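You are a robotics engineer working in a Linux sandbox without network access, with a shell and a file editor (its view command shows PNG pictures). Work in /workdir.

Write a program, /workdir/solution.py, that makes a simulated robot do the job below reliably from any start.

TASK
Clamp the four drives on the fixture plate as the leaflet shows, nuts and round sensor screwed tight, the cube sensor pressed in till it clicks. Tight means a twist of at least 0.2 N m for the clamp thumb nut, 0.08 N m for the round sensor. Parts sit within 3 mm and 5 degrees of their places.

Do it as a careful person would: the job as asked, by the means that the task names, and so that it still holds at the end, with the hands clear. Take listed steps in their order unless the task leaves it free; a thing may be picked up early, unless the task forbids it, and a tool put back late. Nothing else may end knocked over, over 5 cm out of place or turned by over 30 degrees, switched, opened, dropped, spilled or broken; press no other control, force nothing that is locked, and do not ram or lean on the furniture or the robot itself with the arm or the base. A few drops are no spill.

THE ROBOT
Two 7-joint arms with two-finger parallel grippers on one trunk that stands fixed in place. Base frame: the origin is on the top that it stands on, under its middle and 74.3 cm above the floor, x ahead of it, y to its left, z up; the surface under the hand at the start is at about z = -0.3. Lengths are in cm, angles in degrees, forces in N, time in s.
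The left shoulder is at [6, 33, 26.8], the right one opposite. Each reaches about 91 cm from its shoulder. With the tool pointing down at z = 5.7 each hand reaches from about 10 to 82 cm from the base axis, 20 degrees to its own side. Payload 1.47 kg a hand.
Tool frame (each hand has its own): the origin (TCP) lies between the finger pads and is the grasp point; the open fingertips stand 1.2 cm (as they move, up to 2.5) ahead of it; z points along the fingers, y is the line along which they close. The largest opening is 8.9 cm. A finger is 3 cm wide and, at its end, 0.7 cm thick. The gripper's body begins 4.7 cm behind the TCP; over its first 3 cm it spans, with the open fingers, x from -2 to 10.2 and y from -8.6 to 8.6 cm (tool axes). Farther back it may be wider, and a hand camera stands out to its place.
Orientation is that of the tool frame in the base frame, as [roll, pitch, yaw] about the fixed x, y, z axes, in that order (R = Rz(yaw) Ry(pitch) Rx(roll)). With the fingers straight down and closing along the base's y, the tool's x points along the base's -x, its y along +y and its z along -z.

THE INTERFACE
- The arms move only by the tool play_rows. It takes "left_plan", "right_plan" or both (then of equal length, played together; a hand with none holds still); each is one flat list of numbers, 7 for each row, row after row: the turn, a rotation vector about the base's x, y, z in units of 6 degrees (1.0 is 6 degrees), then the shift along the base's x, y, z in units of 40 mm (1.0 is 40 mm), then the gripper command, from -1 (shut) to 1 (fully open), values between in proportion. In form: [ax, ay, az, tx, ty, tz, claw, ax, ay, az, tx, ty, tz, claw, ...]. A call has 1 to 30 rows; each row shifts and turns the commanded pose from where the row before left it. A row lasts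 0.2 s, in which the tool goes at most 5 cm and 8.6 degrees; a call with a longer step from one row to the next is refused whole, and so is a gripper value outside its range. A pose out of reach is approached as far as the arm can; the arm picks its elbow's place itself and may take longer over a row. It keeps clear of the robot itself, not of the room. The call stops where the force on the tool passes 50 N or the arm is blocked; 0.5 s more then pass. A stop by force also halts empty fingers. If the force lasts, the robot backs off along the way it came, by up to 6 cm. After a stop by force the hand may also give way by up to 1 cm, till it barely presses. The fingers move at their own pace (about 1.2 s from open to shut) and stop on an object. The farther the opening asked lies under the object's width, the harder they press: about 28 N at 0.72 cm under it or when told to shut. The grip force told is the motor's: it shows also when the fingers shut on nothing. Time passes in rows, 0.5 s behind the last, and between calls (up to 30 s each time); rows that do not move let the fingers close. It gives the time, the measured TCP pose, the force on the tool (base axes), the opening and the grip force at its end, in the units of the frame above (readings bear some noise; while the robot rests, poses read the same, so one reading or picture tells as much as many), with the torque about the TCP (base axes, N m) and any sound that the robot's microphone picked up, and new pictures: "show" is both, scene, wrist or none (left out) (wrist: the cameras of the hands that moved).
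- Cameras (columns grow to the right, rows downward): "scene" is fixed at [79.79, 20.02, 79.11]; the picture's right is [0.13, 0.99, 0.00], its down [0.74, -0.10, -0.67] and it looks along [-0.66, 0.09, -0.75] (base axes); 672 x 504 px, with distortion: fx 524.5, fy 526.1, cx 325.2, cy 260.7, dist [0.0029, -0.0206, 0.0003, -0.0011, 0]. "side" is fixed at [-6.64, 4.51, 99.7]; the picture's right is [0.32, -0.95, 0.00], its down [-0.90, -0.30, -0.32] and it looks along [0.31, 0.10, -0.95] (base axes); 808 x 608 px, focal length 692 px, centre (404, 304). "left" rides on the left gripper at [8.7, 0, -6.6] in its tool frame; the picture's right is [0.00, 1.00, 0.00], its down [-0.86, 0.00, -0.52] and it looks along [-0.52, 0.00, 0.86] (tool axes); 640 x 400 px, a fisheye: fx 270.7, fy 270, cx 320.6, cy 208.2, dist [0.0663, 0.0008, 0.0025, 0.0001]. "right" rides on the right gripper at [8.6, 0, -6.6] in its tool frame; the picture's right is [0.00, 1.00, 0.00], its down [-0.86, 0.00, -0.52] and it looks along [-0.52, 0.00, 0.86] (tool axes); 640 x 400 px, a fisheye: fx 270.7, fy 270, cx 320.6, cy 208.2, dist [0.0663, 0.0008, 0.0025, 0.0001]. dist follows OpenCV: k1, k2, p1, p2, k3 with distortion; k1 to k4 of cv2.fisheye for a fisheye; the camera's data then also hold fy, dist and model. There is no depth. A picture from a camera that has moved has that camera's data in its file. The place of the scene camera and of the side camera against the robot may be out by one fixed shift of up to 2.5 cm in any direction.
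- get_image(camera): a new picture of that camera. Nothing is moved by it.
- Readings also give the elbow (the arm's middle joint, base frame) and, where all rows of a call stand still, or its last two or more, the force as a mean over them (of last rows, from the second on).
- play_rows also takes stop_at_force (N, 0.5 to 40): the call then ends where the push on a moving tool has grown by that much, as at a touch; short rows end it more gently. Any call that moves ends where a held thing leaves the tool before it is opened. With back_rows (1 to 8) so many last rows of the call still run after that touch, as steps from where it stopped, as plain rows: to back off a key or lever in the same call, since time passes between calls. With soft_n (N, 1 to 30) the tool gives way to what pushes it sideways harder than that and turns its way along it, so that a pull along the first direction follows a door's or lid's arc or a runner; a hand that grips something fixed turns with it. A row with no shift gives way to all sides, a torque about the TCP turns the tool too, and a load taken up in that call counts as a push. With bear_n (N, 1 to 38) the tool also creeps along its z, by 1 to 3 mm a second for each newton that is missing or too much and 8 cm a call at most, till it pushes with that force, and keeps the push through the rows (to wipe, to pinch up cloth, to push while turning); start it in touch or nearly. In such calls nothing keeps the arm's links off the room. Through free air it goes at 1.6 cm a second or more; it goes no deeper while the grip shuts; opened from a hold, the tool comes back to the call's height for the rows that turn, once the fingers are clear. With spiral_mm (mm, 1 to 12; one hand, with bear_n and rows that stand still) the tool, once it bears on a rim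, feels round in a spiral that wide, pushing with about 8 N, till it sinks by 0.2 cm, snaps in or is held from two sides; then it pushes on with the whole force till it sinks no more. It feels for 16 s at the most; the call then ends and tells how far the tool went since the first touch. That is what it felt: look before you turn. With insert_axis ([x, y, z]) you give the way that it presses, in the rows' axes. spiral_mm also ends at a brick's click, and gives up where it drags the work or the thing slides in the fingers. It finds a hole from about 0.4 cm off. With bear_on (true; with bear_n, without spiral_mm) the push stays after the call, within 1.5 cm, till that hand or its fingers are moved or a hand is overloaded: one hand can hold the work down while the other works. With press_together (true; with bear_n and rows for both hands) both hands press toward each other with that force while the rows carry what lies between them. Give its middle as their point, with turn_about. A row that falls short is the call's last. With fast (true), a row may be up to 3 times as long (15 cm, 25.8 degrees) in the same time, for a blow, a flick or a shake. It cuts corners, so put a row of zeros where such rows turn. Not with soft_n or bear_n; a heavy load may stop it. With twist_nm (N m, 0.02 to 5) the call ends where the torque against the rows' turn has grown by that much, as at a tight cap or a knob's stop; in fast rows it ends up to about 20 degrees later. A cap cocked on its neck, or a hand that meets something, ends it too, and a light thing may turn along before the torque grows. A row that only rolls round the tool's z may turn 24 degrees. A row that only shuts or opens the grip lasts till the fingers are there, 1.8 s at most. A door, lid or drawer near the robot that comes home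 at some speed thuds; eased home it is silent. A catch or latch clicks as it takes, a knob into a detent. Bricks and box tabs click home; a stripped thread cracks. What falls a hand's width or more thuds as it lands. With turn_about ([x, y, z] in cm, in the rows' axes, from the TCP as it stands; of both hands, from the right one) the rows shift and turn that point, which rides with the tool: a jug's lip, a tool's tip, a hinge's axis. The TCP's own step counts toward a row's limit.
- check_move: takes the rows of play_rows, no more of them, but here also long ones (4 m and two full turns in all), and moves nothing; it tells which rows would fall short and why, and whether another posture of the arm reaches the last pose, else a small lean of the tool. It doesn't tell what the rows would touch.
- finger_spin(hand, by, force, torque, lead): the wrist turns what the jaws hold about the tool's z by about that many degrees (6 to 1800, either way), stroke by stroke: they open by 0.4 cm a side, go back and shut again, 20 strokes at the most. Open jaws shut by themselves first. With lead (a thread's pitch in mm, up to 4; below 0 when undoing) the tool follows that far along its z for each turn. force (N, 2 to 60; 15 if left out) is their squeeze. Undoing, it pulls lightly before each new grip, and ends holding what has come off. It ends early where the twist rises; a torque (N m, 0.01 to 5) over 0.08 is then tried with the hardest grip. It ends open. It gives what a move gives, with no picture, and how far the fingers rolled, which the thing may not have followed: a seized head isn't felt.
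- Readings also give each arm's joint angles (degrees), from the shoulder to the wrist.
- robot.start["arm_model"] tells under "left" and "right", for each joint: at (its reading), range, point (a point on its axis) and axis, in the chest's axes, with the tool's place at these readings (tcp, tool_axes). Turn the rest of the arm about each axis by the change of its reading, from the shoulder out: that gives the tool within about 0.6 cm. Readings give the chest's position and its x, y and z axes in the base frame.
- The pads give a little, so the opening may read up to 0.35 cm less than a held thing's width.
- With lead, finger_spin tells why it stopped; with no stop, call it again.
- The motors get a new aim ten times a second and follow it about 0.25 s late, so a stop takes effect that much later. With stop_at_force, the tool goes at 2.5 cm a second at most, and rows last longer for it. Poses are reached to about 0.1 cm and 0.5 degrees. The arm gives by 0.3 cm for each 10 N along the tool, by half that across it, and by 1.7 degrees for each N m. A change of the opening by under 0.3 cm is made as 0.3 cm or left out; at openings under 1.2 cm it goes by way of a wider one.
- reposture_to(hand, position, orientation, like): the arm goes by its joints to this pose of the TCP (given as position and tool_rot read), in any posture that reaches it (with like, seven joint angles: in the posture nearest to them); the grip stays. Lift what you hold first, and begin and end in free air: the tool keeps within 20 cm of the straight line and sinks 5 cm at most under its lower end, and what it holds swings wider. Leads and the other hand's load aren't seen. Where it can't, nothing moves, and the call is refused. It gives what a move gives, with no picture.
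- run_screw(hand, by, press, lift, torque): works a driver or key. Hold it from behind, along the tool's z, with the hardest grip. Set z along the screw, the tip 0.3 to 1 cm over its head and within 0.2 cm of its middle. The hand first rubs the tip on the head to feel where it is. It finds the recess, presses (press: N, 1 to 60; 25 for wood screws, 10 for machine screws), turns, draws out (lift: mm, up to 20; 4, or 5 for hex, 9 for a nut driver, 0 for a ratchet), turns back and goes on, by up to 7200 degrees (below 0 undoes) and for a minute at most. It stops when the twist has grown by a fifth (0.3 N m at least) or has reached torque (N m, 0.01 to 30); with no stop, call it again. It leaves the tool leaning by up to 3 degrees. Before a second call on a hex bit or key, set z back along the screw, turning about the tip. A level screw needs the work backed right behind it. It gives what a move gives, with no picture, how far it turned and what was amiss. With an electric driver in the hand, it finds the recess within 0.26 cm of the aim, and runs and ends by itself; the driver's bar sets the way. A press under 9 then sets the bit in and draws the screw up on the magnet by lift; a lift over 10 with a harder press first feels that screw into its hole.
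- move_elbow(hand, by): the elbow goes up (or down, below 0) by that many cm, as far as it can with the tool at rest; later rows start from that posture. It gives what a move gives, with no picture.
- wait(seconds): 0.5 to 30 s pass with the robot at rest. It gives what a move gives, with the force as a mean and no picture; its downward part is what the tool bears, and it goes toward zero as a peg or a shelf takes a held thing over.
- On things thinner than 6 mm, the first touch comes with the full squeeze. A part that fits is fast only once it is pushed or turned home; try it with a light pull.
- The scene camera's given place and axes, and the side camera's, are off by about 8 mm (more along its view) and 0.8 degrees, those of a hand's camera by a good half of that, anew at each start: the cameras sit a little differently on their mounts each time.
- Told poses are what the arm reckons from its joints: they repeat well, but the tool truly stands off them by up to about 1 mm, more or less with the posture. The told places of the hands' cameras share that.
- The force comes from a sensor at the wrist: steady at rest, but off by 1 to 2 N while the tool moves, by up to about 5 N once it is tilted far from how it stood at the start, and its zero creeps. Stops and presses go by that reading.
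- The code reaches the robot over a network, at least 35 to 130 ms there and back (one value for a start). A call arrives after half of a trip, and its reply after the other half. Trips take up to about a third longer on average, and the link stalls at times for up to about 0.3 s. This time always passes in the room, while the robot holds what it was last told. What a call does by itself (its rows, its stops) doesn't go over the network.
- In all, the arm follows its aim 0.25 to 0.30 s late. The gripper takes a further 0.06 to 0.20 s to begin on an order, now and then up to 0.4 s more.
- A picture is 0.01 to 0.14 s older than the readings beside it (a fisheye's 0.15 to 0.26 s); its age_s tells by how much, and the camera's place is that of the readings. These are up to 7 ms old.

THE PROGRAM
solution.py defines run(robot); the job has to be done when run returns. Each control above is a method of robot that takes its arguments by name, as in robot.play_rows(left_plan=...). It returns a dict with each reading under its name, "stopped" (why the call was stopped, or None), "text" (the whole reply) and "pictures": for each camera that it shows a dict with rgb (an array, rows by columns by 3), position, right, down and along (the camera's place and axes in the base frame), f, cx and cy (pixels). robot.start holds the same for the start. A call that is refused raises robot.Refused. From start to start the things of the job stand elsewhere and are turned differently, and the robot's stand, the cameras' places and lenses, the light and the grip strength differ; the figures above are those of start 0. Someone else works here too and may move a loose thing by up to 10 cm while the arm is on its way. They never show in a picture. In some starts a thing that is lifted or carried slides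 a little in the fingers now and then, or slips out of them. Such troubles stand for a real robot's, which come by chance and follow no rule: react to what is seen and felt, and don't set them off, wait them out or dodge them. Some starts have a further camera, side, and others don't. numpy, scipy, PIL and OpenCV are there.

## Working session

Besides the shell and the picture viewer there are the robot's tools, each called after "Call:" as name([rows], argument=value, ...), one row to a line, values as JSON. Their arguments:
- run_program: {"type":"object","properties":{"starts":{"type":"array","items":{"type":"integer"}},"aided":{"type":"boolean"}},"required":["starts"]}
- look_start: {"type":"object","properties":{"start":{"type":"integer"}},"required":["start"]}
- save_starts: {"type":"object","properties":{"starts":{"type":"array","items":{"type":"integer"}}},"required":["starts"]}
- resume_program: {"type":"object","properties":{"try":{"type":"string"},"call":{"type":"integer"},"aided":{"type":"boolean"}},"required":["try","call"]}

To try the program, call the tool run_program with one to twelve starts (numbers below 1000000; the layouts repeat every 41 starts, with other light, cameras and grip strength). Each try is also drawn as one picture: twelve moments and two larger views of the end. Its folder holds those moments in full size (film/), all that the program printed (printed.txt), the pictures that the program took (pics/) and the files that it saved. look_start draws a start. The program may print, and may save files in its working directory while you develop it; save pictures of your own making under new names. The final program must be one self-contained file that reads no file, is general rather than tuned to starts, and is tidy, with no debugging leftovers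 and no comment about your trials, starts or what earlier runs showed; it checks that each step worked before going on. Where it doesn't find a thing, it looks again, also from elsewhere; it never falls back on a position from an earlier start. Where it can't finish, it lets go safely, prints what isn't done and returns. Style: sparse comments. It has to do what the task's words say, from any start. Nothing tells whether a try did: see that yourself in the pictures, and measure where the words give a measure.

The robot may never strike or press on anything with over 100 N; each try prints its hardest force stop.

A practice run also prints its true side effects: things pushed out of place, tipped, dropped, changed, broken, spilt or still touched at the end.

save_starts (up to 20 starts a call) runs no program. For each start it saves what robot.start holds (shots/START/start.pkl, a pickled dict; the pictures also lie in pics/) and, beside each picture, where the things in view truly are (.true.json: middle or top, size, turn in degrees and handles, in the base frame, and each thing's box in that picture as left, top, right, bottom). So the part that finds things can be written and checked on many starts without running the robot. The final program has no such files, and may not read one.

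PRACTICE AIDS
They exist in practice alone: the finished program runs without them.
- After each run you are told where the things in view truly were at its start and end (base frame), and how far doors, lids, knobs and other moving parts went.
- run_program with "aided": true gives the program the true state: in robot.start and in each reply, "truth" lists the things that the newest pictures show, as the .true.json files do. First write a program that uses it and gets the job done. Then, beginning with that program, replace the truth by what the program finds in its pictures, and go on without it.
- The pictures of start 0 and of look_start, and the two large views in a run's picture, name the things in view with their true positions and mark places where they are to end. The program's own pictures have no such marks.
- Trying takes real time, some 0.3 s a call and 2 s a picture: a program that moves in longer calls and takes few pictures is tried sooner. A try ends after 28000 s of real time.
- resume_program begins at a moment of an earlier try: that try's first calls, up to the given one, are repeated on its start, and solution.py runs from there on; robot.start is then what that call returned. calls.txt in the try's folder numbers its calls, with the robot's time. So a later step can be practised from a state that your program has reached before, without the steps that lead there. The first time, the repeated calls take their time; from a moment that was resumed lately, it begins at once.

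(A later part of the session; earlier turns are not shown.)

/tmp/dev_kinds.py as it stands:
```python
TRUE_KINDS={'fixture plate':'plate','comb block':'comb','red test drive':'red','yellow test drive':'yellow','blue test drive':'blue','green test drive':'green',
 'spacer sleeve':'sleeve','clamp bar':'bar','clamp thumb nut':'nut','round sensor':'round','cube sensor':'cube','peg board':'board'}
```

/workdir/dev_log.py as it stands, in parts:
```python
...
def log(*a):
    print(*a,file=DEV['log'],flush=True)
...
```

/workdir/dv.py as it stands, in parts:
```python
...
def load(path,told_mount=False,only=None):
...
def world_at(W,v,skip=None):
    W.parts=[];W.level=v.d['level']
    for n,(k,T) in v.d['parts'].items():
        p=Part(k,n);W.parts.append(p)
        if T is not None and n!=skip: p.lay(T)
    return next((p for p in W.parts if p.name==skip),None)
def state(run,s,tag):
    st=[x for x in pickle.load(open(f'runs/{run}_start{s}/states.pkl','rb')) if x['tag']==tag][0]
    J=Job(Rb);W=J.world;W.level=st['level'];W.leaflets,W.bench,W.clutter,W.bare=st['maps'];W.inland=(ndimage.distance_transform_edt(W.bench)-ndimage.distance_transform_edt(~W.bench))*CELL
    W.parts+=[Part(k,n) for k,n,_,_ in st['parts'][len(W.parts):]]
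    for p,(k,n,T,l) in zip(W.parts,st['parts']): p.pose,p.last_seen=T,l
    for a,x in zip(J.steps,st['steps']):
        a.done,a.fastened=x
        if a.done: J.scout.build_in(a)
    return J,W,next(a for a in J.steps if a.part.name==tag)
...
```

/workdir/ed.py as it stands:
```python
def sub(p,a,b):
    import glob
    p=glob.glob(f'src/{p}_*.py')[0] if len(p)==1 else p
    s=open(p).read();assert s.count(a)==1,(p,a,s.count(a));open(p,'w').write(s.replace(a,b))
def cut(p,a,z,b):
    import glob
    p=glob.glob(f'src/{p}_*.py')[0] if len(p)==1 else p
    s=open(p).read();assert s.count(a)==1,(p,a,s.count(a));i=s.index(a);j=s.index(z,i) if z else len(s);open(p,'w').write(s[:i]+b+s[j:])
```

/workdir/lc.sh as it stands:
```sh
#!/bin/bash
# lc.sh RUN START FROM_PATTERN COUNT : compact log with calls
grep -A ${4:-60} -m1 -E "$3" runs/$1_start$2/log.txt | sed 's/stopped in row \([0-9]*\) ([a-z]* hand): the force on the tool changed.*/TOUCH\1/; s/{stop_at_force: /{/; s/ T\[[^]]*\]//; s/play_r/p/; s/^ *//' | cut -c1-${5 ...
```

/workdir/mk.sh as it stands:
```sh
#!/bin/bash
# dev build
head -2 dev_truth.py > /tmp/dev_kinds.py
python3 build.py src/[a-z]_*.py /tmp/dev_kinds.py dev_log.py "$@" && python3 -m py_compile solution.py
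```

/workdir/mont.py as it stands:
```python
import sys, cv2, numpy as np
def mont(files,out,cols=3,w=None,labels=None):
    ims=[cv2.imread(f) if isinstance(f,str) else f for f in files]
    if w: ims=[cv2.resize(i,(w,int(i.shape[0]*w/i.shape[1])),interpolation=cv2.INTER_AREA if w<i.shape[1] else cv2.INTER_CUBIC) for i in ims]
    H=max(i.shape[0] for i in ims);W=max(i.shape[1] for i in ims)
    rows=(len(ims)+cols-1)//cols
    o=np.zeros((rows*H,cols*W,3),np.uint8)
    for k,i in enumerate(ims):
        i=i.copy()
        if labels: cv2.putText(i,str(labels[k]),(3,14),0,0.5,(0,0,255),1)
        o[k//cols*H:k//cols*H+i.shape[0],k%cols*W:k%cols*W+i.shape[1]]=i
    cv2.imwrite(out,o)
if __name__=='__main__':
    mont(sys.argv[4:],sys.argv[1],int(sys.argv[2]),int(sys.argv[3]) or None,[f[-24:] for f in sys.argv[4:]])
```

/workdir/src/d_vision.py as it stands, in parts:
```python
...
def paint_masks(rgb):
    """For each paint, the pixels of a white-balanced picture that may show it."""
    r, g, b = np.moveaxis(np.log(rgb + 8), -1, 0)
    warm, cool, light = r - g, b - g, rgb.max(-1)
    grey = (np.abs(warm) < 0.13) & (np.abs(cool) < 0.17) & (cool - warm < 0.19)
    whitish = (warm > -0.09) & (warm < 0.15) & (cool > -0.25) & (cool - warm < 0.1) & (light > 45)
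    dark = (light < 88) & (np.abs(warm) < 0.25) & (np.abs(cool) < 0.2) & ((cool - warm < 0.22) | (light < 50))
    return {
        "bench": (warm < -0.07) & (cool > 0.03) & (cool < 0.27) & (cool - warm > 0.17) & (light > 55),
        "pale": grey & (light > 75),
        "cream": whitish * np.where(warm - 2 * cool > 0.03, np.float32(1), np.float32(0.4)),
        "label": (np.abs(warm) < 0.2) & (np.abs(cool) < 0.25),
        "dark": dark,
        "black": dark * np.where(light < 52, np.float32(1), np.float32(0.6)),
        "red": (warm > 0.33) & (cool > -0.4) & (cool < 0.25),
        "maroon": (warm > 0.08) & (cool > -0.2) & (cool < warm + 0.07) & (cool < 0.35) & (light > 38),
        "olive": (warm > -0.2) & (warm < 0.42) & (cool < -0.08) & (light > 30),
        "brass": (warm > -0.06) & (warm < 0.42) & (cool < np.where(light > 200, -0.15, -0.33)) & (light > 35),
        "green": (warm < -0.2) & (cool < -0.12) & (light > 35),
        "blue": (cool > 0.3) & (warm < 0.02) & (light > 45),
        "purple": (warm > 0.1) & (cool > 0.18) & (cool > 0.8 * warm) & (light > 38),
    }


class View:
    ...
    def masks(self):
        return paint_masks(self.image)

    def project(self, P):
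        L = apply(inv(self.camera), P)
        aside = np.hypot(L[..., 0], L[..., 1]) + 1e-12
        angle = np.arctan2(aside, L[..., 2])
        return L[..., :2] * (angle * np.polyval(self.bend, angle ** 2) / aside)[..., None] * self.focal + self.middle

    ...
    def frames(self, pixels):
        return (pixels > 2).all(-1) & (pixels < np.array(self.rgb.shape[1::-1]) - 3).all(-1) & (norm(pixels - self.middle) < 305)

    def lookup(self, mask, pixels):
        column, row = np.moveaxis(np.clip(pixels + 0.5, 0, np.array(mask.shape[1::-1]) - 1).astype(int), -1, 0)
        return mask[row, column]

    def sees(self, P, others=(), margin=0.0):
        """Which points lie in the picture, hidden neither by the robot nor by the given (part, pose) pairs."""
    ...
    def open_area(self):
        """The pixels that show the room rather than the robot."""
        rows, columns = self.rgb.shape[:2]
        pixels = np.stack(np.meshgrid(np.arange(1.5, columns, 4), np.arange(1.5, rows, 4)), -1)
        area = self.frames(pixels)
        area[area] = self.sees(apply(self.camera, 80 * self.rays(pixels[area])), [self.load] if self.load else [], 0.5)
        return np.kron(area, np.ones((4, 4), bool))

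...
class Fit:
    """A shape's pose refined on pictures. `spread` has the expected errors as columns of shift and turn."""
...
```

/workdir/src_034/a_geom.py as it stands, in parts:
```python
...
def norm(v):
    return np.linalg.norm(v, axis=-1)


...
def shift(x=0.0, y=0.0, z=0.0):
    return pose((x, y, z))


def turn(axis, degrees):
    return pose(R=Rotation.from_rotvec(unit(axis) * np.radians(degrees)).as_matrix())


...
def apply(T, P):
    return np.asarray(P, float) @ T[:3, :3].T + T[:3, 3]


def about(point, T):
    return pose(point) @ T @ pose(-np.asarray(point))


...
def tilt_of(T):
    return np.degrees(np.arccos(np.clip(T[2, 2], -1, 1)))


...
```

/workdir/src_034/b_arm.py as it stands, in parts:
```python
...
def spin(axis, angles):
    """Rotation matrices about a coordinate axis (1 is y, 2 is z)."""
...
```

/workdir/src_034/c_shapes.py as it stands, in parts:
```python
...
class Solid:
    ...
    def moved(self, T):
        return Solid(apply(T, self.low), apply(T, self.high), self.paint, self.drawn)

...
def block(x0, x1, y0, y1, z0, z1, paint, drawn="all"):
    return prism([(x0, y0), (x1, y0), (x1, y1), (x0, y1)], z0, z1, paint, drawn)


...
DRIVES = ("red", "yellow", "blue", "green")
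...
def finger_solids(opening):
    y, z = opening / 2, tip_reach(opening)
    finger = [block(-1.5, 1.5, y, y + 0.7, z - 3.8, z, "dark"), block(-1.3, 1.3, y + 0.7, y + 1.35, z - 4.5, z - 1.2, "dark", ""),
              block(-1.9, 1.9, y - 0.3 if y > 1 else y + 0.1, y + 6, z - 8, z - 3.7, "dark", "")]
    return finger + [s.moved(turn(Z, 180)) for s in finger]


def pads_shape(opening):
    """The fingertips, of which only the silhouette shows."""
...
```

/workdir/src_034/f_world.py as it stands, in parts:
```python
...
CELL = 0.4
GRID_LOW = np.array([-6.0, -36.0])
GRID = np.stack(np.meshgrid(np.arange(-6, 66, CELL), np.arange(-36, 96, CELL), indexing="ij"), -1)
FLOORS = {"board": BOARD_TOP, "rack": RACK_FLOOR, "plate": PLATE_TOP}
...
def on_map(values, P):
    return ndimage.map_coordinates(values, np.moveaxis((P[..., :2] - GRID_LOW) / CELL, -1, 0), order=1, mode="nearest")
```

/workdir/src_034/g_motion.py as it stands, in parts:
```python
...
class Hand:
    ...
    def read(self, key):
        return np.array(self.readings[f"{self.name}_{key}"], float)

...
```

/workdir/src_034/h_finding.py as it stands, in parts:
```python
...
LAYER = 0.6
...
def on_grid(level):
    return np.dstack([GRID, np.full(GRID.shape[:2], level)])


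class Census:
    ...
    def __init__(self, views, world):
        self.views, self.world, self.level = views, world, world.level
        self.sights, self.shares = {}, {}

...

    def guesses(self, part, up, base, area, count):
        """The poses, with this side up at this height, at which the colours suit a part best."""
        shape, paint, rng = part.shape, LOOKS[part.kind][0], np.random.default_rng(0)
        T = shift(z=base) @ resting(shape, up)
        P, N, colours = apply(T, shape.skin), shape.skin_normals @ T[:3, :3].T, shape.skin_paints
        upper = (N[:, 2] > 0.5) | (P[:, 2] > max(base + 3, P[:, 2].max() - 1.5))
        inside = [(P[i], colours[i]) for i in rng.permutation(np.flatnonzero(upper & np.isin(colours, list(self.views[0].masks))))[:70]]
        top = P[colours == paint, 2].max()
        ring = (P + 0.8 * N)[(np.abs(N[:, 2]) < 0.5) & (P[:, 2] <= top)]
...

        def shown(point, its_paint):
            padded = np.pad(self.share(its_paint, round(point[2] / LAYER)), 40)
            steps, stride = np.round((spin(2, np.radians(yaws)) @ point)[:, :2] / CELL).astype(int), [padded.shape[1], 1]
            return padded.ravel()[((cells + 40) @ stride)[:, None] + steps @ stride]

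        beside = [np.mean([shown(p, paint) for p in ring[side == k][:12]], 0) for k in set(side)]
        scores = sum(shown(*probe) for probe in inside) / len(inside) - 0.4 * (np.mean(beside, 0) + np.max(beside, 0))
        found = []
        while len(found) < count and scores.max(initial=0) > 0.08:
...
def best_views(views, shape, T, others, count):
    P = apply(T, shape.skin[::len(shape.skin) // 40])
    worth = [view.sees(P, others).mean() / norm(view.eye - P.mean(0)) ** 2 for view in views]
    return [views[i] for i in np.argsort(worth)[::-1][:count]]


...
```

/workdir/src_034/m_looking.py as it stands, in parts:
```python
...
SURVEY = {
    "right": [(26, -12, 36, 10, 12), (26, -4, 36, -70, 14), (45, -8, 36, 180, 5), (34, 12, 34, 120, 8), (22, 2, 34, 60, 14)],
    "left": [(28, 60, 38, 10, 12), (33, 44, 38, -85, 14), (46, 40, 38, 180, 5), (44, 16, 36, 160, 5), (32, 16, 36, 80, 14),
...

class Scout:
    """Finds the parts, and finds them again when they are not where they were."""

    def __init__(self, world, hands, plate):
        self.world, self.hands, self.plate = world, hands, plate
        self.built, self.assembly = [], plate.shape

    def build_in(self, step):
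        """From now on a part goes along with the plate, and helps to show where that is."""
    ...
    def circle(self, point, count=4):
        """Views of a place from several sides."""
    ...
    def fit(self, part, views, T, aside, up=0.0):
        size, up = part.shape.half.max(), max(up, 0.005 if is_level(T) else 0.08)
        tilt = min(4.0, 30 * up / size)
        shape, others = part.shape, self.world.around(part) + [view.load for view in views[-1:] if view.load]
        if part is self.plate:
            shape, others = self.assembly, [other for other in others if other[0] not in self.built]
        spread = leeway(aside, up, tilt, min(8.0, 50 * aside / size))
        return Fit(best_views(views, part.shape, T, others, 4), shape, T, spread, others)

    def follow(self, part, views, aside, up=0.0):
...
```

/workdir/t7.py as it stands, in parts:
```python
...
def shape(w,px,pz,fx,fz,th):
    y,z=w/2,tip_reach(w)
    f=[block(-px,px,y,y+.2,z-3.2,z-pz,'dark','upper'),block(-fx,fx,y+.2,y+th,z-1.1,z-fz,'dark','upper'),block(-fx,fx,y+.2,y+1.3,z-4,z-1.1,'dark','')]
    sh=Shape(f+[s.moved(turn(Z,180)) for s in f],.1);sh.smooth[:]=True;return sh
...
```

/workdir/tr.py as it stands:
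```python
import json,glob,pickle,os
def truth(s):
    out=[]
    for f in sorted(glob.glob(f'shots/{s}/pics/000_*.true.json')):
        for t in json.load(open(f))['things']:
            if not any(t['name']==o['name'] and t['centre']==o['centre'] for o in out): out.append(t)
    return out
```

View /workdir/v/a.png

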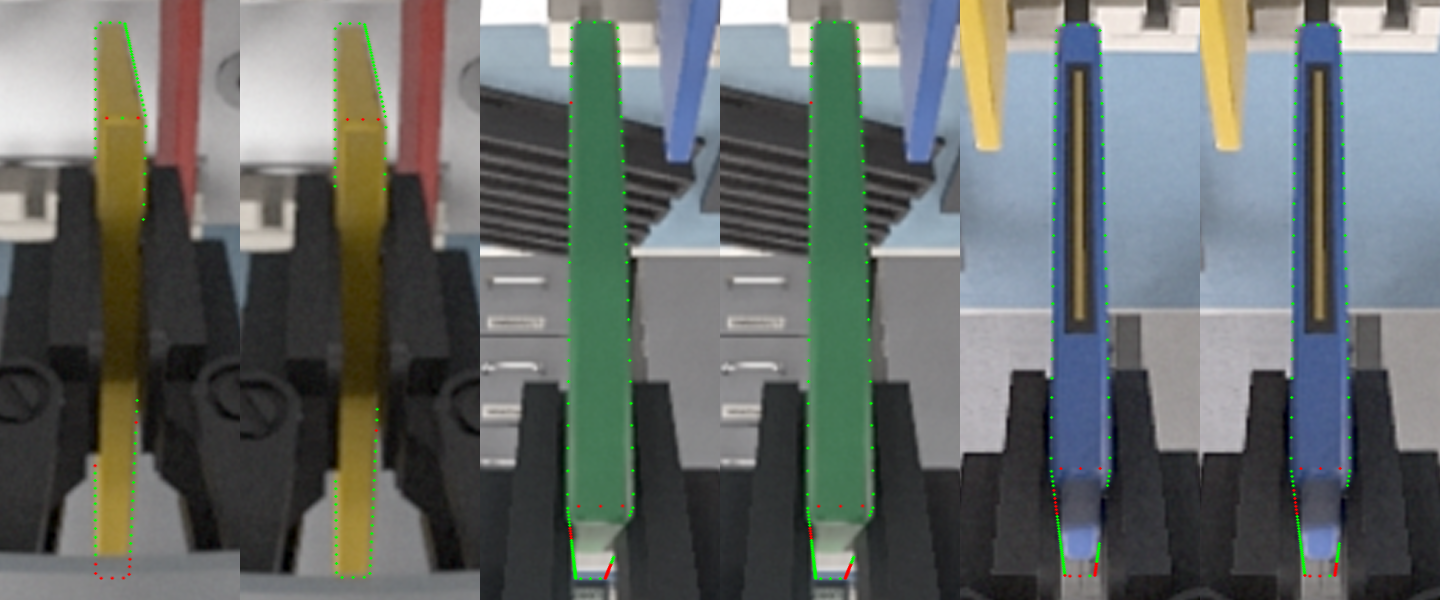

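```bash
cd /workdir; cat > /tmp/e.py <<'E'
from ed import *
sub('c',"""    return finger + [s.moved(turn(Z, 180)) for s in finger]


def pads""","""    return finger + [s.moved(turn(Z, 180)) for s in finger] + [block(-2.2, 2.2, -5.3, 5.3, -8, -4.6, "steel")]


def pads""")
E
PYTHONPATH=. python3 /tmp/e.py; export OMP_NUM_THREADS=1; (python3 t83.py 0 drive,comb,bar > /tmp/a0 & python3 t83.py 1 drive,comb,bar >/tmp/a1; wait); cat /tmp/a0 /tmp/a1; ./lc.sh 034 57 "^STEP cube" 70 200 | grep -v "  fit\|^fit" | head -60
```

```text
031_start39 71 green err 0.13 was 0.07 tilt 0.3/180 e0.81/0.81
031_start39 77 green err 0.09 was 0.03 tilt 0.1/180 e0.69/0.69
034_start55 59 green err 0.26 was 0.19 tilt 0.6/0 e0.68/0.68
034_start79 59 blue err 0.25 was 0.32 tilt 0.2/3 e0.85/0.85
comb 63 [0.112 0.211] [0.169 0.442]
drive 99 [0.102 0.279] [0.175 0.505]
bar 43 [0.089 0.197] [0.13  0.489]
031_start38 34 comb err 0.36 was 0.36 tilt 89.8/115 e0.27/0.27
031_start38 111 blue err 1.69 was 2.12 tilt 84.4/1 e0.58/0.68
034_start76 81 green err 0.26 was 0.32 tilt 0.5/4 e0.79/0.79
comb 66 [0.101 0.189] [0.17  0.425]
drive 103 [0.104 0.273] [0.16  0.516]
bar 48 [0.07  0.223] [0.112 0.571]
STEP cube sensor call 534 t 1298.9
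PLAN cube sensor sweep 0 ('right', 'cost 2.0', 'open 2.47', 'bench', array([16.55,  6.65,  0.43])) 2s
#535 1303.5 r p1  p[14.45,-80.82,41.37] r[175.0,4.9,-126.1] F[0.5,0.5,0.6] w2.43/0.0  
#536 1305.5 l repost  p[48.99,39.59,29.66] r[178.8,3.0,26.4] F[-0.3,0.3,-1.0] w3.84/0.0 q[-22,-7,11,112,3,77,15] d2 
#537 1308.1 l repost  p[20.16,77.33,40.78] r[-175.9,5.5,89.0] F[-0.3,0.1,-0.9] w3.84/0.1 q[-68,6,-3,79,-2,102,17] d6 
#538 1309.1 l repost  p[14.56,80.87,41.35] r[-178.3,6.8,92.9] F[-0.6,0.4,-1.0] w3.84/0.0 q[-74,12,-7,70,1,105,12] d7 
#539 1310.4 r repost  p[16.0,-79.6,42.6] r[174.5,-7.3,-129.6] F[0.2,0.0,1.0] w2.43/0.0 q[-72,3,-2,81,-9,96,56] d7 
#540 1313.7 r repost  p[53.47,-37.46,31.84] r[178.8,-2.5,-101.5] F[0.6,0.3,0.6] w2.43/0.1 q[-31,1,27,101,-3,80,98] d43 
#541 1315.0 r repost  p[49.47,-30.26,29.62] r[176.0,-4.8,-103.5] F[0.4,0.2,0.8] w2.43/0.1 q[-13,-4,18,109,-2,80,109] d2 
#542 1319.3 r repost  p[15.17,11.83,16.3] r[-179.9,0.2,-79.6] F[0.7,0.1,0.5] w2.43/0.0 q[124,3,-46,126,3,52,156] d3 
#546 1325.7 r p21 {5.0} p[15.21,11.79,6.18] r[-180.0,0.0,-80.1] F[0.8,0.2,0.3] w2.43/0.0  
#549 1329.5 r p9 {5.0} p[15.18,11.92,2.27] r[-180.0,0.0,-79.7] F[0.6,-0.1,0.5] w2.43/0.0  
#550 1331.0 r p1  p[15.19,11.91,2.28] r[-180.0,0.0,-79.7] F[0.7,0.1,0.7] w1.6/27.4  
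#551 1332.8 r p6 {38} p[15.15,11.9,4.74] r[-179.9,0.0,-79.7] F[0.6,0.4,0.3] w1.6/27.5  
#552 1335.2 r p8  p[15.13,11.86,16.3] r[180.0,-0.1,-79.6] F[0.7,0.2,0.0] w1.6/28.0  
#553 1337.0 r repost  p[16.43,6.73,16.25] r[180.0,-0.2,-30.1] F[0.6,0.4,0.5] w1.6/27.8 q[102,-7,-26,135,-4,51,109] d3 
load v100 close e0.58 n33 wide e0.58  by [-0.07  0.05 -0.01] 0.1 off[-0.2   0.02  0.  ] yaw19.7 tilt90.1/90
#557 1344.6 r p27 {5.0} p[16.45,6.68,3.07] r[180.0,-0.2,-30.2] F[0.6,0.3,0.4] w1.6/27.9  
load v101 close e0.69 n33 wide e0.69  by [-0.01  0.01 -0.  ] 0.0 off[-0.19  0.08  0.06] yaw17.5 tilt90.1/90
offer [16.54  6.72  2.26]
#560 1346.8 r p1 {8} p[16.45,6.7,3.09] r[180.0,-0.2,-30.2] F[0.7,-0.1,0.4] w1.6/27.5  
#561 1348.6 r p5 {4} p[16.48,6.78,2.28] r[180.0,-0.2,-30.2] F[0.5,0.0,1.1] w1.6/27.6  TOUCH5
offered [-0.06  0.06  0.02]
#562 1349.6 r p1  p[16.48,6.78,2.28] r[180.0,-0.2,-30.2] F[0.7,0.0,0.6] w2.5/0.1  
#563 1352.1 r p9 {8} p[16.5,6.69,6.2] r[180.0,-0.2,-30.2] F[0.6,0.0,0.2] w2.5/0.0  
#566 1355.4 r p7  p[16.45,6.68,16.14] r[180.0,-0.2,-30.2] F[0.3,0.1,0.4] w2.5/0.1  
PLAN cube sensor sweep 0 ('right', 'cost 0.0', 'open 2.77', 'bench', array([16.8 , -6.  , -0.36])) 5s
#567 1361.4 r p1  p[16.45,6.69,16.11] r[180.0,-0.2,-30.2] F[0.5,-0.1,0.3] w2.82/0.1  
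#568 1365.0 r repost  p[14.26,8.05,16.8] r[-180.0,33.9,150.3] F[1.2,0.4,1.2] w2.82/0.0 q[41,14,56,119,-38,80,-36] d1 
#572 1371.3 r p21 {5.0} p[14.27,8.06,6.69] r[-179.9,33.9,149.1] F[1.2,0.2,1.3] w2.82/0.1  
#575 1375.1 r p9 {5.0} p[14.26,8.0,2.7] r[-179.9,34.0,149.6] F[1.3,0.3,1.5] w2.82/0.0  
#576 1376.6 r p1  p[14.27,8.01,2.7] r[-179.9,34.0,149.6] F[1.5,0.3,1.5] w1.6/27.5  
#577 1378.2 r p5 {38} p[14.22,7.98,5.22] r[-179.9,34.0,149.6] F[1.4,0.4,1.0] w1.6/28.1  
#578 1380.5 r p8  p[14.24,8.0,16.63] r[-179.9,33.9,149.6] F[1.4,0.6,1.0] w1.6/27.7  
#579 1381.8 r repost  p[18.22,6.25,22.15] r[176.3,37.9,143.2] F[1.3,0.4,1.1] w1.6/27.7 q[39,5,53,118,-35,84,-40] d2 
#580 1383.7 r repost  p[18.39,-1.71,14.37] r[-150.8,0.9,153.5] F[0.1,0.2,0.2] w1.6/28.2 q[-4,17,75,124,-12,81,-73] d1 
#581 1385.4 r repost  p[19.08,-2.5,20.41] r[-164.1,-44.5,153.1] F[0.0,-0.1,-0.7] w1.6/28.0 q[-47,33,98,131,9,77,-104] d3 
#582 1386.8 r repost  p[19.18,-6.59,16.76] r[-175.5,-54.4,149.2] F[-0.4,-0.5,-0.7] w0.0/22.7 q[-66,46,100,148,6,64,-109] d5 heard: thud | stopped (right hand): the held thing left the tool; the comman
TROUBLE the cube sensor slipped out of the fingers
LOCATE cube sensor
#583 1388.5 r repost  p[13.21,-0.09,19.59] r[-163.3,-59.7,144.8] F[-0.1,-0.4,-1.0] w0.0/22.9 q[-46,44,96,142,17,64,-104] d2 
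#584 1390.1 r repost  p[14.61,-0.35,12.18] r[-163.1,-33.9,155.9] F[-0.3,-0.2,-0.3] w0.0/22.9 q[-19,7,77,137,25,67,-117] d1 
#585 1391.6 r repost  p[15.34,5.03,21.33] r[179.2,-6.2,178.0] F[0.4,-0.3,0.0] w0.0/22.9 q[4,-30,61,132,34,70,-131] d2 
#586 1393.1 r repost  p[10.0,-5.68,19.25] r[180.0,-5.9,-179.9] F[0.9,0.0,0.6] w0.0/22.0 q[34,-46,38,153,33,73,-130] d3 
#587 1395.3 r p1  p[10.02,-5.66,19.28] r[-179.8,-5.9,-179.9] F[0.5,-0.2,0.5] w8.9/0.0  
#590 1399.6 r repost  p[17.18,1.47,19.27] r[-179.9,-5.9,90.2] F[0.2,0.1,0.1] w8.9/0.0 q[61,-23,10,146,8,51,-25] d1 
#593 1403.2 r repost  p[24.32,-5.64,19.26] r[-180.0,-5.8,0.1] F[0.3,0.2,0.2] w8.9/0.0 q[40,-29,18,150,5,55,54] d0 
#596 1406.4 r repost  p[17.18,-12.75,19.29] r[-180.0,-6.2,-90.1] F[0.6,0.2,0.5] w8.9/0.1 q[-9,-81,52,153,45,99,102] d1 
find cube sensor False ([], []) None 1s
#599 1411.6 r repost  p[10.42,-26.55,41.66] r[178.3,-18.6,62.3] F[0.4,0.1,0.4] w8.9/0.1 q[67,-85,0,135,-4,111,3] d3 
#600 1414.4 r repost  p[32.96,-10.78,27.82] r[180.0,-12.1,-169.8] F[0.4,-0.2,0.2] w8.9/0.1 q[146,-85,-54,117,-52,120,-93] d4 
#603 1417.5 r repost  p[28.32,-10.39,27.59] r[-180.0,-13.9,110.0] F[0.3,-0.3,0.6] w8.9/0.0 q[92,-52,-42,142,-22,73,-44] d3 
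#606 1421.2 r repost  p[36.99,-8.02,28.79] r[-180.0,-4.8,-0.1] F[0.6,0.4,0.7] w8.9/0.0 q[20,-20,18,127,3,68,36] d0 
#609 1425.1 r repost  p[30.25,18.58,26.33] r[-179.8,-8.1,-60.1] F[0.8,-0.1,0.5] w8.9/0.1 q[75,23,-10,80,-3,82,126] d1 
#612 1427.9 r repost  p[28.12,12.08,21.92] r[177.9,-16.7,-89.2] F[0.9,0.0,0.5] w8.9/0.0 q[102,26,-45,91,11,86,145] d2 
#613 1429.5 r repost  p[25.41,7.88,25.63] r[180.0,-13.8,-120.2] F[0.4,0.0,0.7] w8.9/0.3 q[132,30,-84,100,27,91,162] d0 
#616 1432.6 r repost  p[29.42,0.43,29.1] r[162.5,-20.8,-109.8] F[0.1,0.4,-0.1] w8.9/0.1 q[98,12,-55,96,16,103,155] d4 
#617 1435.2 r repost  p[47.82,-39.14,34.89] r[161.0,-9.0,-143.2] F[0.2,-0.1,-0.3] w8.9/0.0 q[20,8,-36,87,10,107,130] d1 
#618 1438.2 r repost  p[19.19,-73.48,42.15] r[167.9,-0.9,-178.5] F[0.5,0.1,0.4] w8.9/0.0 q[-50,4,-25,78,4,110,104] d7 
#619 1439.5 r repost  p[14.48,-80.85,41.38] r[172.7,-1.2,-179.8] F[0.4,0.2,-0.2] w8.9/0.1 q[-78,12,-3,70,1,106,100] d3 
```

```bash
cd /workdir; cat > t84.py <<'E'
from dv import *
seen=set();ims=[]
for path in sorted(glob.glob('runs/02[3459]_*')+glob.glob('runs/03[0-9]_*'))[::-1]:
    s=int(path.split('start')[1])
    if s%41 in seen or not os.path.exists(path+'/states.pkl'): continue
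    seen.add(s%41);st=pickle.load(open(path+'/states.pkl','rb'))[0];b=st['maps'][1]
    P=np.array([p[2][:2,3] for p in st['parts'] if p[2] is not None])
    print(s%41,GRID[b].min(0).round(),GRID[b].max(0).round(),P.min(0).round(),P.max(0).round(),end=' | ')
for s in (57,80,47,76):
    ims.append(cv2.imread(f'runs/034_start{s}/pics/000_scene.png'))
cv2.imwrite('v/a.png',np.vstack([np.hstack(ims[:2]),np.hstack(ims[2:])]))
E
python3 t84.py | sed 's/\. */ /g; s/  */ /g'
```

```text
40 [ -6 -36 ] [66 40 ] [18 -9 ] [50 36 ] | 39 [ -6 -36 ] [66 37 ] [ 11 -15 ] [47 31 ] | 38 [ -6 -36 ] [66 50 ] [12 -4 ] [44 44 ] | 37 [ -6 -36 ] [66 52 ] [14 -3 ] [46 42 ] | 36 [ -5 -36 ] [66 38 ] [ 11 -15 ] [51 33 ] | 35 [ -6 -36 ] [66 49 ] [14 -3 ] [44 41 ] | 34 [ -6 -36 ] [66 38 ] [ 7 -14 ] [46 33 ] | 16 [ -6 -36 ] [66 38 ] [ 13 -15 ] [45 35 ] | 14 [ -6 -36 ] [66 41 ] [ 14 -10 ] [44 36 ] | 8 [ -6 -36 ] [66 40 ] [ 8 -10 ] [46 36 ] | 5 [ -6 -36 ] [66 42 ] [ 10 -13 ] [43 38 ] | 7 [ -6 -36 ] [66 83 ] [16 31 ] [43 75 ] | 3 [ -6 -36 ] [66 46 ] [15 -7 ] [49 39 ] | 2 [ -5 -36 ] [66 49 ] [16 1 ] [47 45 ] | 1 [ -6 -36 ] [66 37 ] [ 15 -16 ] [50 31 ] | 4 [ -6 -36 ] [66 38 ] [ 13 -12 ] [50 33 ] | 33 [ -5 -36 ] [66 40 ] [22 -8 ] [49 36 ] | 32 [ -6 -36 ] [66 41 ] [12 -6 ] [46 35 ] | 31 [ -5 -36 ] [66 38 ] [ 12 -13 ] [47 34 ] | 30 [ -6 -36 ] [66 46 ] [ 6 -2 ] [45 43 ] | 29 [ -6 -36 ] [66 46 ] [ 4 -1 ] [45 43 ] | 28 [ -6 -36 ] [66 49 ] [20 0 ] [49 44 ] | 27 [ -6 -36 ] [66 50 ] [ 8 -6 ] [45 40 ] | 26 [ -6 -36 ] [66 46 ] [14 -1 ] [48 39 ] | 22 [ -6 -36 ] [65 40 ] [ 9 -9 ] [41 38 ] | 19 [ -6 -36 ] [66 49 ] [11 -2 ] [44 40 ] | 12 [ -6 -36 ] [66 38 ] [ 12 -15 ] [50 35 ] | 9 [ -6 -36 ] [66 45 ] [ 14 -14 ] [48 37 ] | 25 [ -6 -36 ] [66 46 ] [17 -5 ] [50 40 ] | 24 [ -6 -36 ] [66 38 ] [ 22 -16 ] [47 34 ] | 23 [ -6 -36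 ] [66 52 ] [9 1 ] [46 45 ] | 21 [ -6 -36 ] [66 41 ] [ 10 -12 ] [42 36 ] | 18 [ -6 -36 ] [66 55 ] [4 2 ] [48 50 ] | 17 [ -6 -36 ] [66 44 ] [ 8 -8 ] [39 37 ] | 11 [ -6 -36 ] [66 40 ] [ 15 -10 ] [42 37 ] | 6 [ -6 -36 ] [66 74 ] [17 23 ] [45 67 ] | 20 [ -6 -36 ] [66 51 ] [11 -1 ] [48 48 ] | 15 [ -6 -36 ] [66 39 ] [ 17 -10 ] [47 36 ] | 13 [ -6 -36 ] [66 46 ] [ 3 -5 ] [46 40 ] | 10 [ -6 -36 ] [66 38 ] [ 12 -16 ] [47 33 ] | 
```

View /workdir/v/a.png

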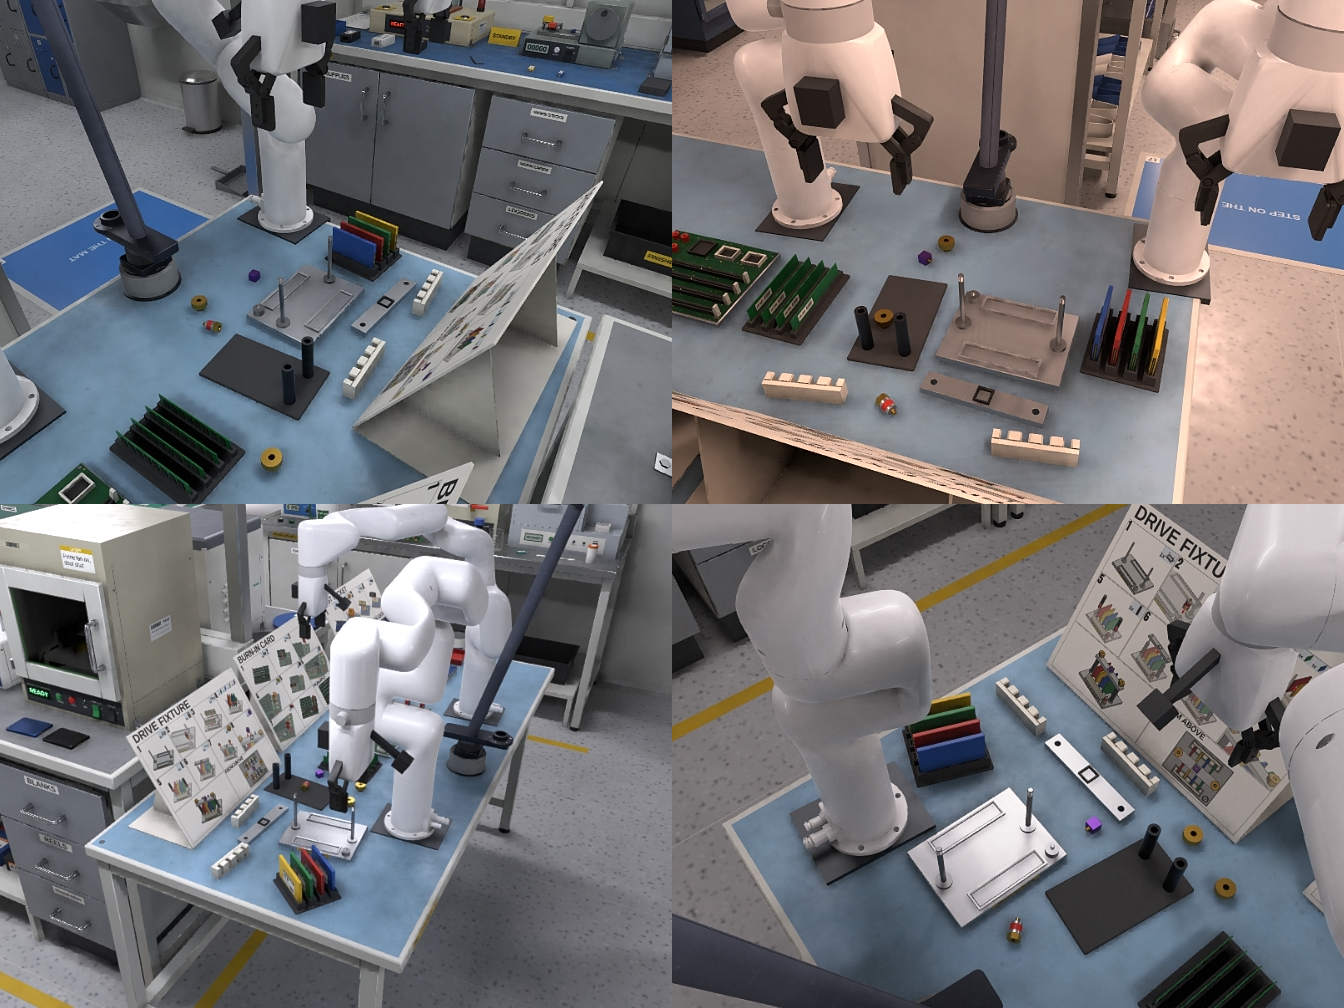

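```bash
cd /workdir; for r in 022 023 024 025 029 034; do echo "$r: $(ls -d runs/${r}_* | wc -l) runs"; grep -H "slipped out" runs/${r}_*/log.txt | sed 's/runs.//; s/.log.txt:TROUBLE the//; s/slipped.*//' | tr '\n' ';'; echo; done; cat t57.py; python3 t57.py 2>&1 | tail -50 | cut -c1-150
```

```text
022: 8 runs
022_start0 red drive ;022_start3 first comb ;022_start6 second comb ;022_start6 blue drive ;022_start6 first sleeve ;
023: 10 runs
023_start20 round sensor ;023_start3 first comb ;
024: 10 runs
024_start20 cube sensor ;024_start20 cube sensor ;
025: 12 runs
025_start17 round sensor ;025_start17 round sensor ;025_start22 first comb ;025_start22 cube sensor ;025_start23 clamp bar ;
029: 12 runs
029_start27 round sensor ;029_start29 clamp bar ;029_start29 second thumb nut ;029_start8 round sensor ;029_start8 second comb ;
034: 12 runs
034_start57 cube sensor ;034_start76 round sensor ;034_start76 second comb ;034_start78 round sensor ;034_start78 cube sensor ;034_start79 round sensor ;
import sys,glob,re,collections
ok=collections.Counter()
for f in sorted(glob.glob(f'runs/{sys.argv[1]}_*/log.txt')):
    for seg in open(f).read().split('\nSTEP ')[1:]:
        L=seg.split('\n');d=[l for l in L if l.startswith('DROP')]
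        T=[' '.join(re.sub(r'(the )?(first|second|clamp|red|blue|green|yellow|round|cube) (thumb )?\w+ ?','',l[8:]).split()[:4]) for l in L if l.startswith('TROUBLE')]
        if not d and not any('FAILED' in l for l in L): continue
        done=any(l.startswith('DONE') for l in L);name=L[0].split(' call')[0]
        mode='rise' if d and 'rise' in d[0] else 'way'
        ok[name.split()[-1] if 'sensor' not in name else name.split()[0],mode,done]+=1
        if len(T)>2 or not done: print(f[14:-8],name,mode,'OK' if done else 'FAIL',dict(collections.Counter(T[1:])))
print(sorted(ok.items()))
Traceback (most recent call last):
  File "/workdir/t57.py", line 3, in <module>
    for f in sorted(glob.glob(f'runs/{sys.argv[1]}_*/log.txt')):
                                      ~~~~~~~~^^^
IndexError: list index out of range
```

```bash
cd /workdir; cat > t85.py <<'E'
from dv import *
W,H,V=load('runs/034_start57',True,lambda i,d,D:i>100 and d['hand']=='right' and d['tool'][1,3]<-7)
V=[v for v in V if v];c=np.array([21.8,-39.7,.7]);ims=[]
for v in V:
    u=v.project(c)
    if v.sees(c[None])[0] and len(ims)<2:
        im=v.rgb[...,::-1].copy();cv2.circle(im,tuple(u.astype(int).tolist()),14,(0,0,255),1);ims.append(im)
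cv2.imwrite('v/a.png',np.hstack(ims))
E
python3 t85.py
```

```text
(no output)
```

View /workdir/v/a.png

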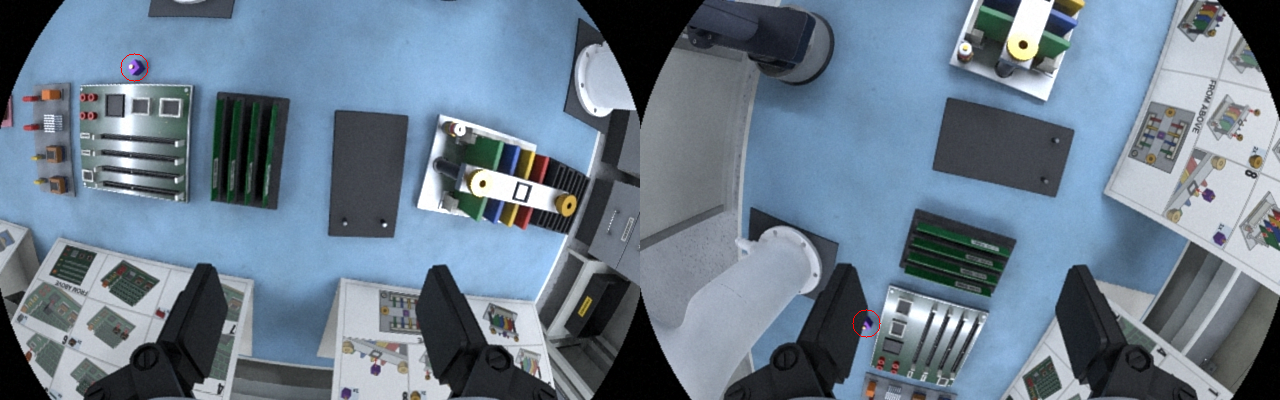

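```bash
cd /workdir; cat > /tmp/e.py <<'E'
from ed import *
sub('f',"""GRID_LOW = np.array([-6.0, -36.0])
GRID = np.stack(np.meshgrid(np.arange(-6, 66, CELL), np.arange(-36, 96, CELL), indexing="ij"), -1)""",
"""GRID = np.stack(np.meshgrid(np.arange(-6, 66, CELL), np.arange(-60, 96, CELL), indexing="ij"), -1)""")
sub('f',"(P[..., :2] - GRID_LOW)","(P[..., :2] - GRID[0, 0])")
sub('d',"whitish * np.where(warm - 2 * cool > 0.03, np.float32(1), np.float32(0.4))","np.float16(whitish * np.where(warm - 2 * cool > 0.03, 1, 0.4))")
sub('d',"dark * np.where(light < 52, np.float32(1), np.float32(0.6))","np.float16(dark * np.where(light < 52, 1, 0.6))")
cut('h',"        self.sights, self.shares = {}, {}","    def guesses",'''        self.layers = {}

    def share(self, paint, layer):
        if layer not in self.layers:
            P, shown, total = on_grid(self.level + layer * LAYER), 0, 0.3
            for view in self.views:
                pixels = view.project(P)
                at = view.index(pixels)
                weight = np.float32(view.open_area[at] * view.frames(pixels) * np.minimum(40 / norm(P - view.eye), 1.3) ** 3)
                shown, total = shown + np.array([mask[at] * weight for mask in view.masks.values()]), total + weight
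            self.layers[layer] = dict(zip(self.views[0].masks, np.float16(shown / total)))
        return np.float32(self.layers[layer][paint])

''')
sub('d',"""    def lookup(self, mask, pixels):
        column, row = np.moveaxis(np.clip(pixels + 0.5, 0, np.array(mask.shape[1::-1]) - 1).astype(int), -1, 0)
        return mask[row, column]
""","""    def index(self, pixels):
        column, row = np.moveaxis(np.clip(pixels + 0.5, 0, np.array(self.rgb.shape[1::-1]) - 1).astype(int), -1, 0)
        return row, column

    def lookup(self, mask, pixels):
        return mask[self.index(pixels)]
""")
sub('h',"""        def shown(point, its_paint):
            padded = np.pad(self.share(its_paint, round(point[2] / LAYER)), 40)
            steps, stride = np.round((spin(2, np.radians(yaws)) @ point)[:, :2] / CELL).astype(int), [padded.shape[1], 1]
            return padded.ravel()[((cells + 40) @ stride)[:, None] + steps @ stride]

        beside = [np.mean([shown(p, paint) for p in ring[side == k][:12]], 0) for k in set(side)]
        scores = sum(shown(*probe) for probe in inside) / len(inside) - 0.4 * (np.mean(beside, 0) + np.max(beside, 0))
""","""        def shown(probes):
            total = np.zeros((len(cells), len(yaws)), np.float32)
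            for point, its_paint in probes:
                padded = np.pad(self.share(its_paint, round(point[2] / LAYER)), 40)
                steps, stride = np.round((spin(2, np.radians(yaws)) @ point)[:, :2] / CELL).astype(int), [padded.shape[1], 1]
                total += padded.ravel()[((cells + 40) @ stride)[:, None] + steps @ stride]
            return total / len(probes)

        beside = [shown([(p, paint) for p in ring[side == k][:12]]) for k in set(side)]
        scores = shown(inside) - 0.4 * (sum(beside) / len(beside) + functools.reduce(np.maximum, beside))
""")
sub('m','''    "right": [(26, -12, 36, 10, 12), (26, -4, 36, -70, 14), (45, -8, 36, 180, 5), (34, 12, 34, 120, 8), (22, 2, 34, 60, 14)],''',
'''    "right": [(26, -12, 36, 10, 12), (26, -4, 36, -70, 14), (38, -40, 36, -140, 5), (45, -8, 36, 180, 5), (34, 12, 34, 120, 8),
              (22, 2, 34, 60, 14)],''')
sub('m',"""        return Fit(best_views(views, part.shape, T, others, 4), shape, T, spread, others)
""","""        views = best_views(views, part.shape, T, others, 4)
        fits = [Fit(views, shape, A, spread, others) for A in [T] + (cocked(part, T) if up > 0.1 else [])]
        return max(fits, key=lambda fit: fit.edges + 0.05 * (fit is fits[0]))
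""")
sub('m',"""class Scout:""",'''def cocked(part, T):
    """The poses in which a drive can jam in its slot with one end high."""
    angles = (-22, -14, -7, 7, 14, 22) if part.kind in DRIVES and tilt_of(T) < 5 else ()
    return [shift(z=abs(angle) / 17) @ T @ about(part.shape.centre, turn(X, angle)) for angle in angles]


class Scout:''')
E
PYTHONPATH=. python3 /tmp/e.py; grep -n "def guesses" -B3 src/h_finding.py; grep -n "GRID_LOW\|\.sight(" *.py src/*.py | grep -v solution; cat resume.py; OMP_NUM_THREADS=1 python3 t80.py runs/034_start47 1
```

```text
73-            self.layers[layer] = dict(zip(self.views[0].masks, np.float16(shown / total)))
74-        return np.float32(self.layers[layer][paint])
75-
76:    def guesses(self, part, up, base, area, count):
# resume.py RUN START TAG : dev build that starts from the state saved at that step
import sys,pickle,zlib,base64,os,numpy as np
run,s,tag=sys.argv[1:4]
st=[x for x in pickle.load(open(f'runs/{run}_start{s}/states.pkl','rb')) if x['tag']==tag][0]
st['maps']=[(m.dtype.name,m.astype(np.float16).tobytes()) for m in st['maps']]
def plain(x):
    if isinstance(x,np.ndarray): return ('arr',x.tolist())
    if isinstance(x,(list,tuple)): return [plain(y) for y in x]
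    return x.item() if isinstance(x,np.generic) else x
blob=base64.b64encode(zlib.compress(pickle.dumps({k:plain(v) for k,v in st.items()}),9))
open('/tmp/dev_resume.py','w').write(f'''
import zlib,base64
def _arr(x): return np.array(x[1]) if isinstance(x,tuple) else [_arr(y) for y in x] if isinstance(x,list) else x
ST={{k:_arr(v) for k,v in _pickle.loads(zlib.decompress(base64.b64decode({blob!r}))).items()}}
def _resume(self):
    J=DEV['job'];W=J.world;W.level=ST['level'];DEV['n']=ST['n']
    W.leaflets,W.bench,W.clutter,W.bare=[np.frombuffer(b,np.float16).reshape(GRID.shape[:2]).astype(t) for t,b in ST['maps']]
    W.inland=(ndimage.distance_transform_edt(W.bench)-ndimage.distance_transform_edt(~W.bench))*CELL
    W.parts+=[Part(k,n) for k,n,_,_ in ST['parts'][len(W.parts):]]
    for p,(k,n,T,l) in zip(W.parts,ST['parts']): p.pose,p.last_seen=T,l
    J.hands.sort(key=lambda h:h.name!=ST['hands'][0][0])
    for h,x in zip(J.hands,ST['hands']): h.mount,h.gains,h.aim,h.asked=x[1:]
    for h in J.hands:
        if gap(h.aim,h.pose)[0]>.5: h.aim,h.asked=h.pose,h.opening
    for s,x in zip(J.steps,ST['steps']): s.done,s.fastened=x
    for p in W.parts:
        if p.pose is not None: p.lay(W.settled(p,p.pose))
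    for s in J.steps:
        if s.done: self.build_in(s)
Scout.survey=_resume
_do0=Job.do
Job.do=lambda self,step:step.done or _do0(self,step)
''')
os.system('./mk.sh /tmp/dev_resume.py '+' '.join(sys.argv[4:]));print('call',st['n'])
(106, 106)
fixture plate True 3.8s (322, 282)
rack True 3.6s (322, 275)
board True 2.5s (325, 270)
clamp bar True 2.7s (338, 273)
first comb True 3.6s (338, 281)
second comb True 3.0s (338, 281)
round sensor True 1.7s (338, 281)
first thumb nut True 1.0s (338, 281)
second thumb nut True 1.0s (338, 281)
cube sensor True 0.7s (338, 281)
26.420046500999998 (338, 281)
round sensor True 11.5s (338, 288)
first comb True 22.6s (338, 334)
second comb True 18.7s (360, 347)
red drive True 11.8s (360, 353)
yellow drive True 11.6s (360, 353)
blue drive True 10.9s (360, 353)
green drive True 11.6s (360, 353)
first sleeve True 5.0s (360, 355)
second sleeve False 4.9s (360, 355)
clamp bar True 11.7s (390, 365)
first thumb nut True 6.2s (390, 366)
second thumb nut True 6.1s (390, 366)
cube sensor True 6.9s (390, 366)
rack False 1.5s (394, 395)
board True 1.7s (412, 362)
```

```bash
cd /workdir; sed -i "s/W.leaflets,W.bench,W.clutter,W.bare=st\['maps'\];/W.leaflets,W.bench,W.clutter,W.bare=[np.pad(m,((0,0),(GRID.shape[1]-m.shape[1],0)),'edge') for m in st['maps']];/" dv.py
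sed -i "s/^st\['maps'\]=.*/st['maps']=[(m.dtype.name,np.pad(m,((0,0),(390-m.shape[1],0)),'edge').astype(np.float16).tobytes()) for m in st['maps']]/" resume.py
grep -n "maps" t*.py fails.py | cut -c1-110
cat > t86.py <<'E'
from dv import *
import re
# the seat check of all logged drives
n=0
for path in sorted(glob.glob('runs/029_start27')+glob.glob('runs/03[0-9]_*'))[int(sys.argv[1])::2]:
    if not os.path.exists(path+'/views.pkl'): continue
    C=[(int(m[1]),m[2],int(m[3]),m[4]) for m in re.finditer(r'  fit v(\d+) (\w+ drive) (\d) 0.1 e(.*)',open(path+'/log.txt').read())]
    W,H,V=load(path,True,lambda i,d,D:any(c[0]-c[2]<i<=c[0] for c in C))
    for i,name,k,l in C:
        p=world_at(W,V[i],name);T=V[i].d['parts'][name][1];S=Scout(W,[],W.parts[0]);t0=time.time()
        f=S.fit(p,V[i-k+1:i+1],T,.1,.2);n+=1
        t=[t for t in V[i].d['truth'] if TRUE_KINDS.get(t['name'])==p.kind][0];e=apply(f.pose,p.shape.centre)-t['centre']
        if norm(e)>.22 or t['tilt']>3 or tilt_of(f.pose)>3: print(path[5:],i,name,k,'e%.2f'%f.edges,e.round(2),'tilt %.1f/%s'%(tilt_of(f.pose),t['tilt']),'was e',l[:4],'%.1fs'%(time.time()-t0))
print(n)
E
export OMP_NUM_THREADS=1; (python3 t86.py 0 > /tmp/a0 & python3 t86.py 1 >/tmp/a1; wait); cat /tmp/a0 /tmp/a1
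```

```text
t40.py:7:cv2.imwrite('v/maps.png',np.vstack([np.hstack(ims[i:i+3]) for i in range(0,len(ims)-2,3)]))
t84.py:6:    seen.add(s%41);st=pickle.load(open(path+'/states.pkl','rb'))[0];b=st['maps'][1]
029_start27 54 red drive 1 e0.84 [ 0.06  0.06 -0.52] tilt 0.8/11 was e 0.83 0.1s
029_start27 63 red drive 1 e0.78 [ 0.14  0.69 -0.33] tilt 0.8/14 was e 0.77 0.1s
031_start38 114 blue drive 2 e0.42 [ 1.44 -0.01  1.66] tilt 90.8/0 was e 0.40 0.1s
031_start40 78 green drive 2 e0.54 [ 0.08  0.03 -0.09] tilt 90.2/90 was e 0.43 0.1s
034_start76 74 green drive 2 e0.79 [-0.01 -0.03 -0.06] tilt 19.8/20 was e 0.47 0.3s
034_start80 61 green drive 2 e0.67 [0.03 0.07 0.04] tilt 15.6/16 was e 0.43 0.3s
44
031_start39 68 green drive 2 e0.57 [-0.01  0.02 -0.24] tilt 89.9/90 was e 0.50 0.1s
031_start39 74 green drive 2 e0.68 [-0.02 -0.05 -0.14] tilt 0.6/180 was e 0.67 0.4s
031_start39 80 green drive 2 e0.72 [ 0.05  0.02 -0.12] tilt 0.4/180 was e 0.71 0.3s
031_start45 131 blue drive 2 e0.75 [ 0.22 -0.06  0.14] tilt 0.3/0 was e 0.73 0.3s
34
```

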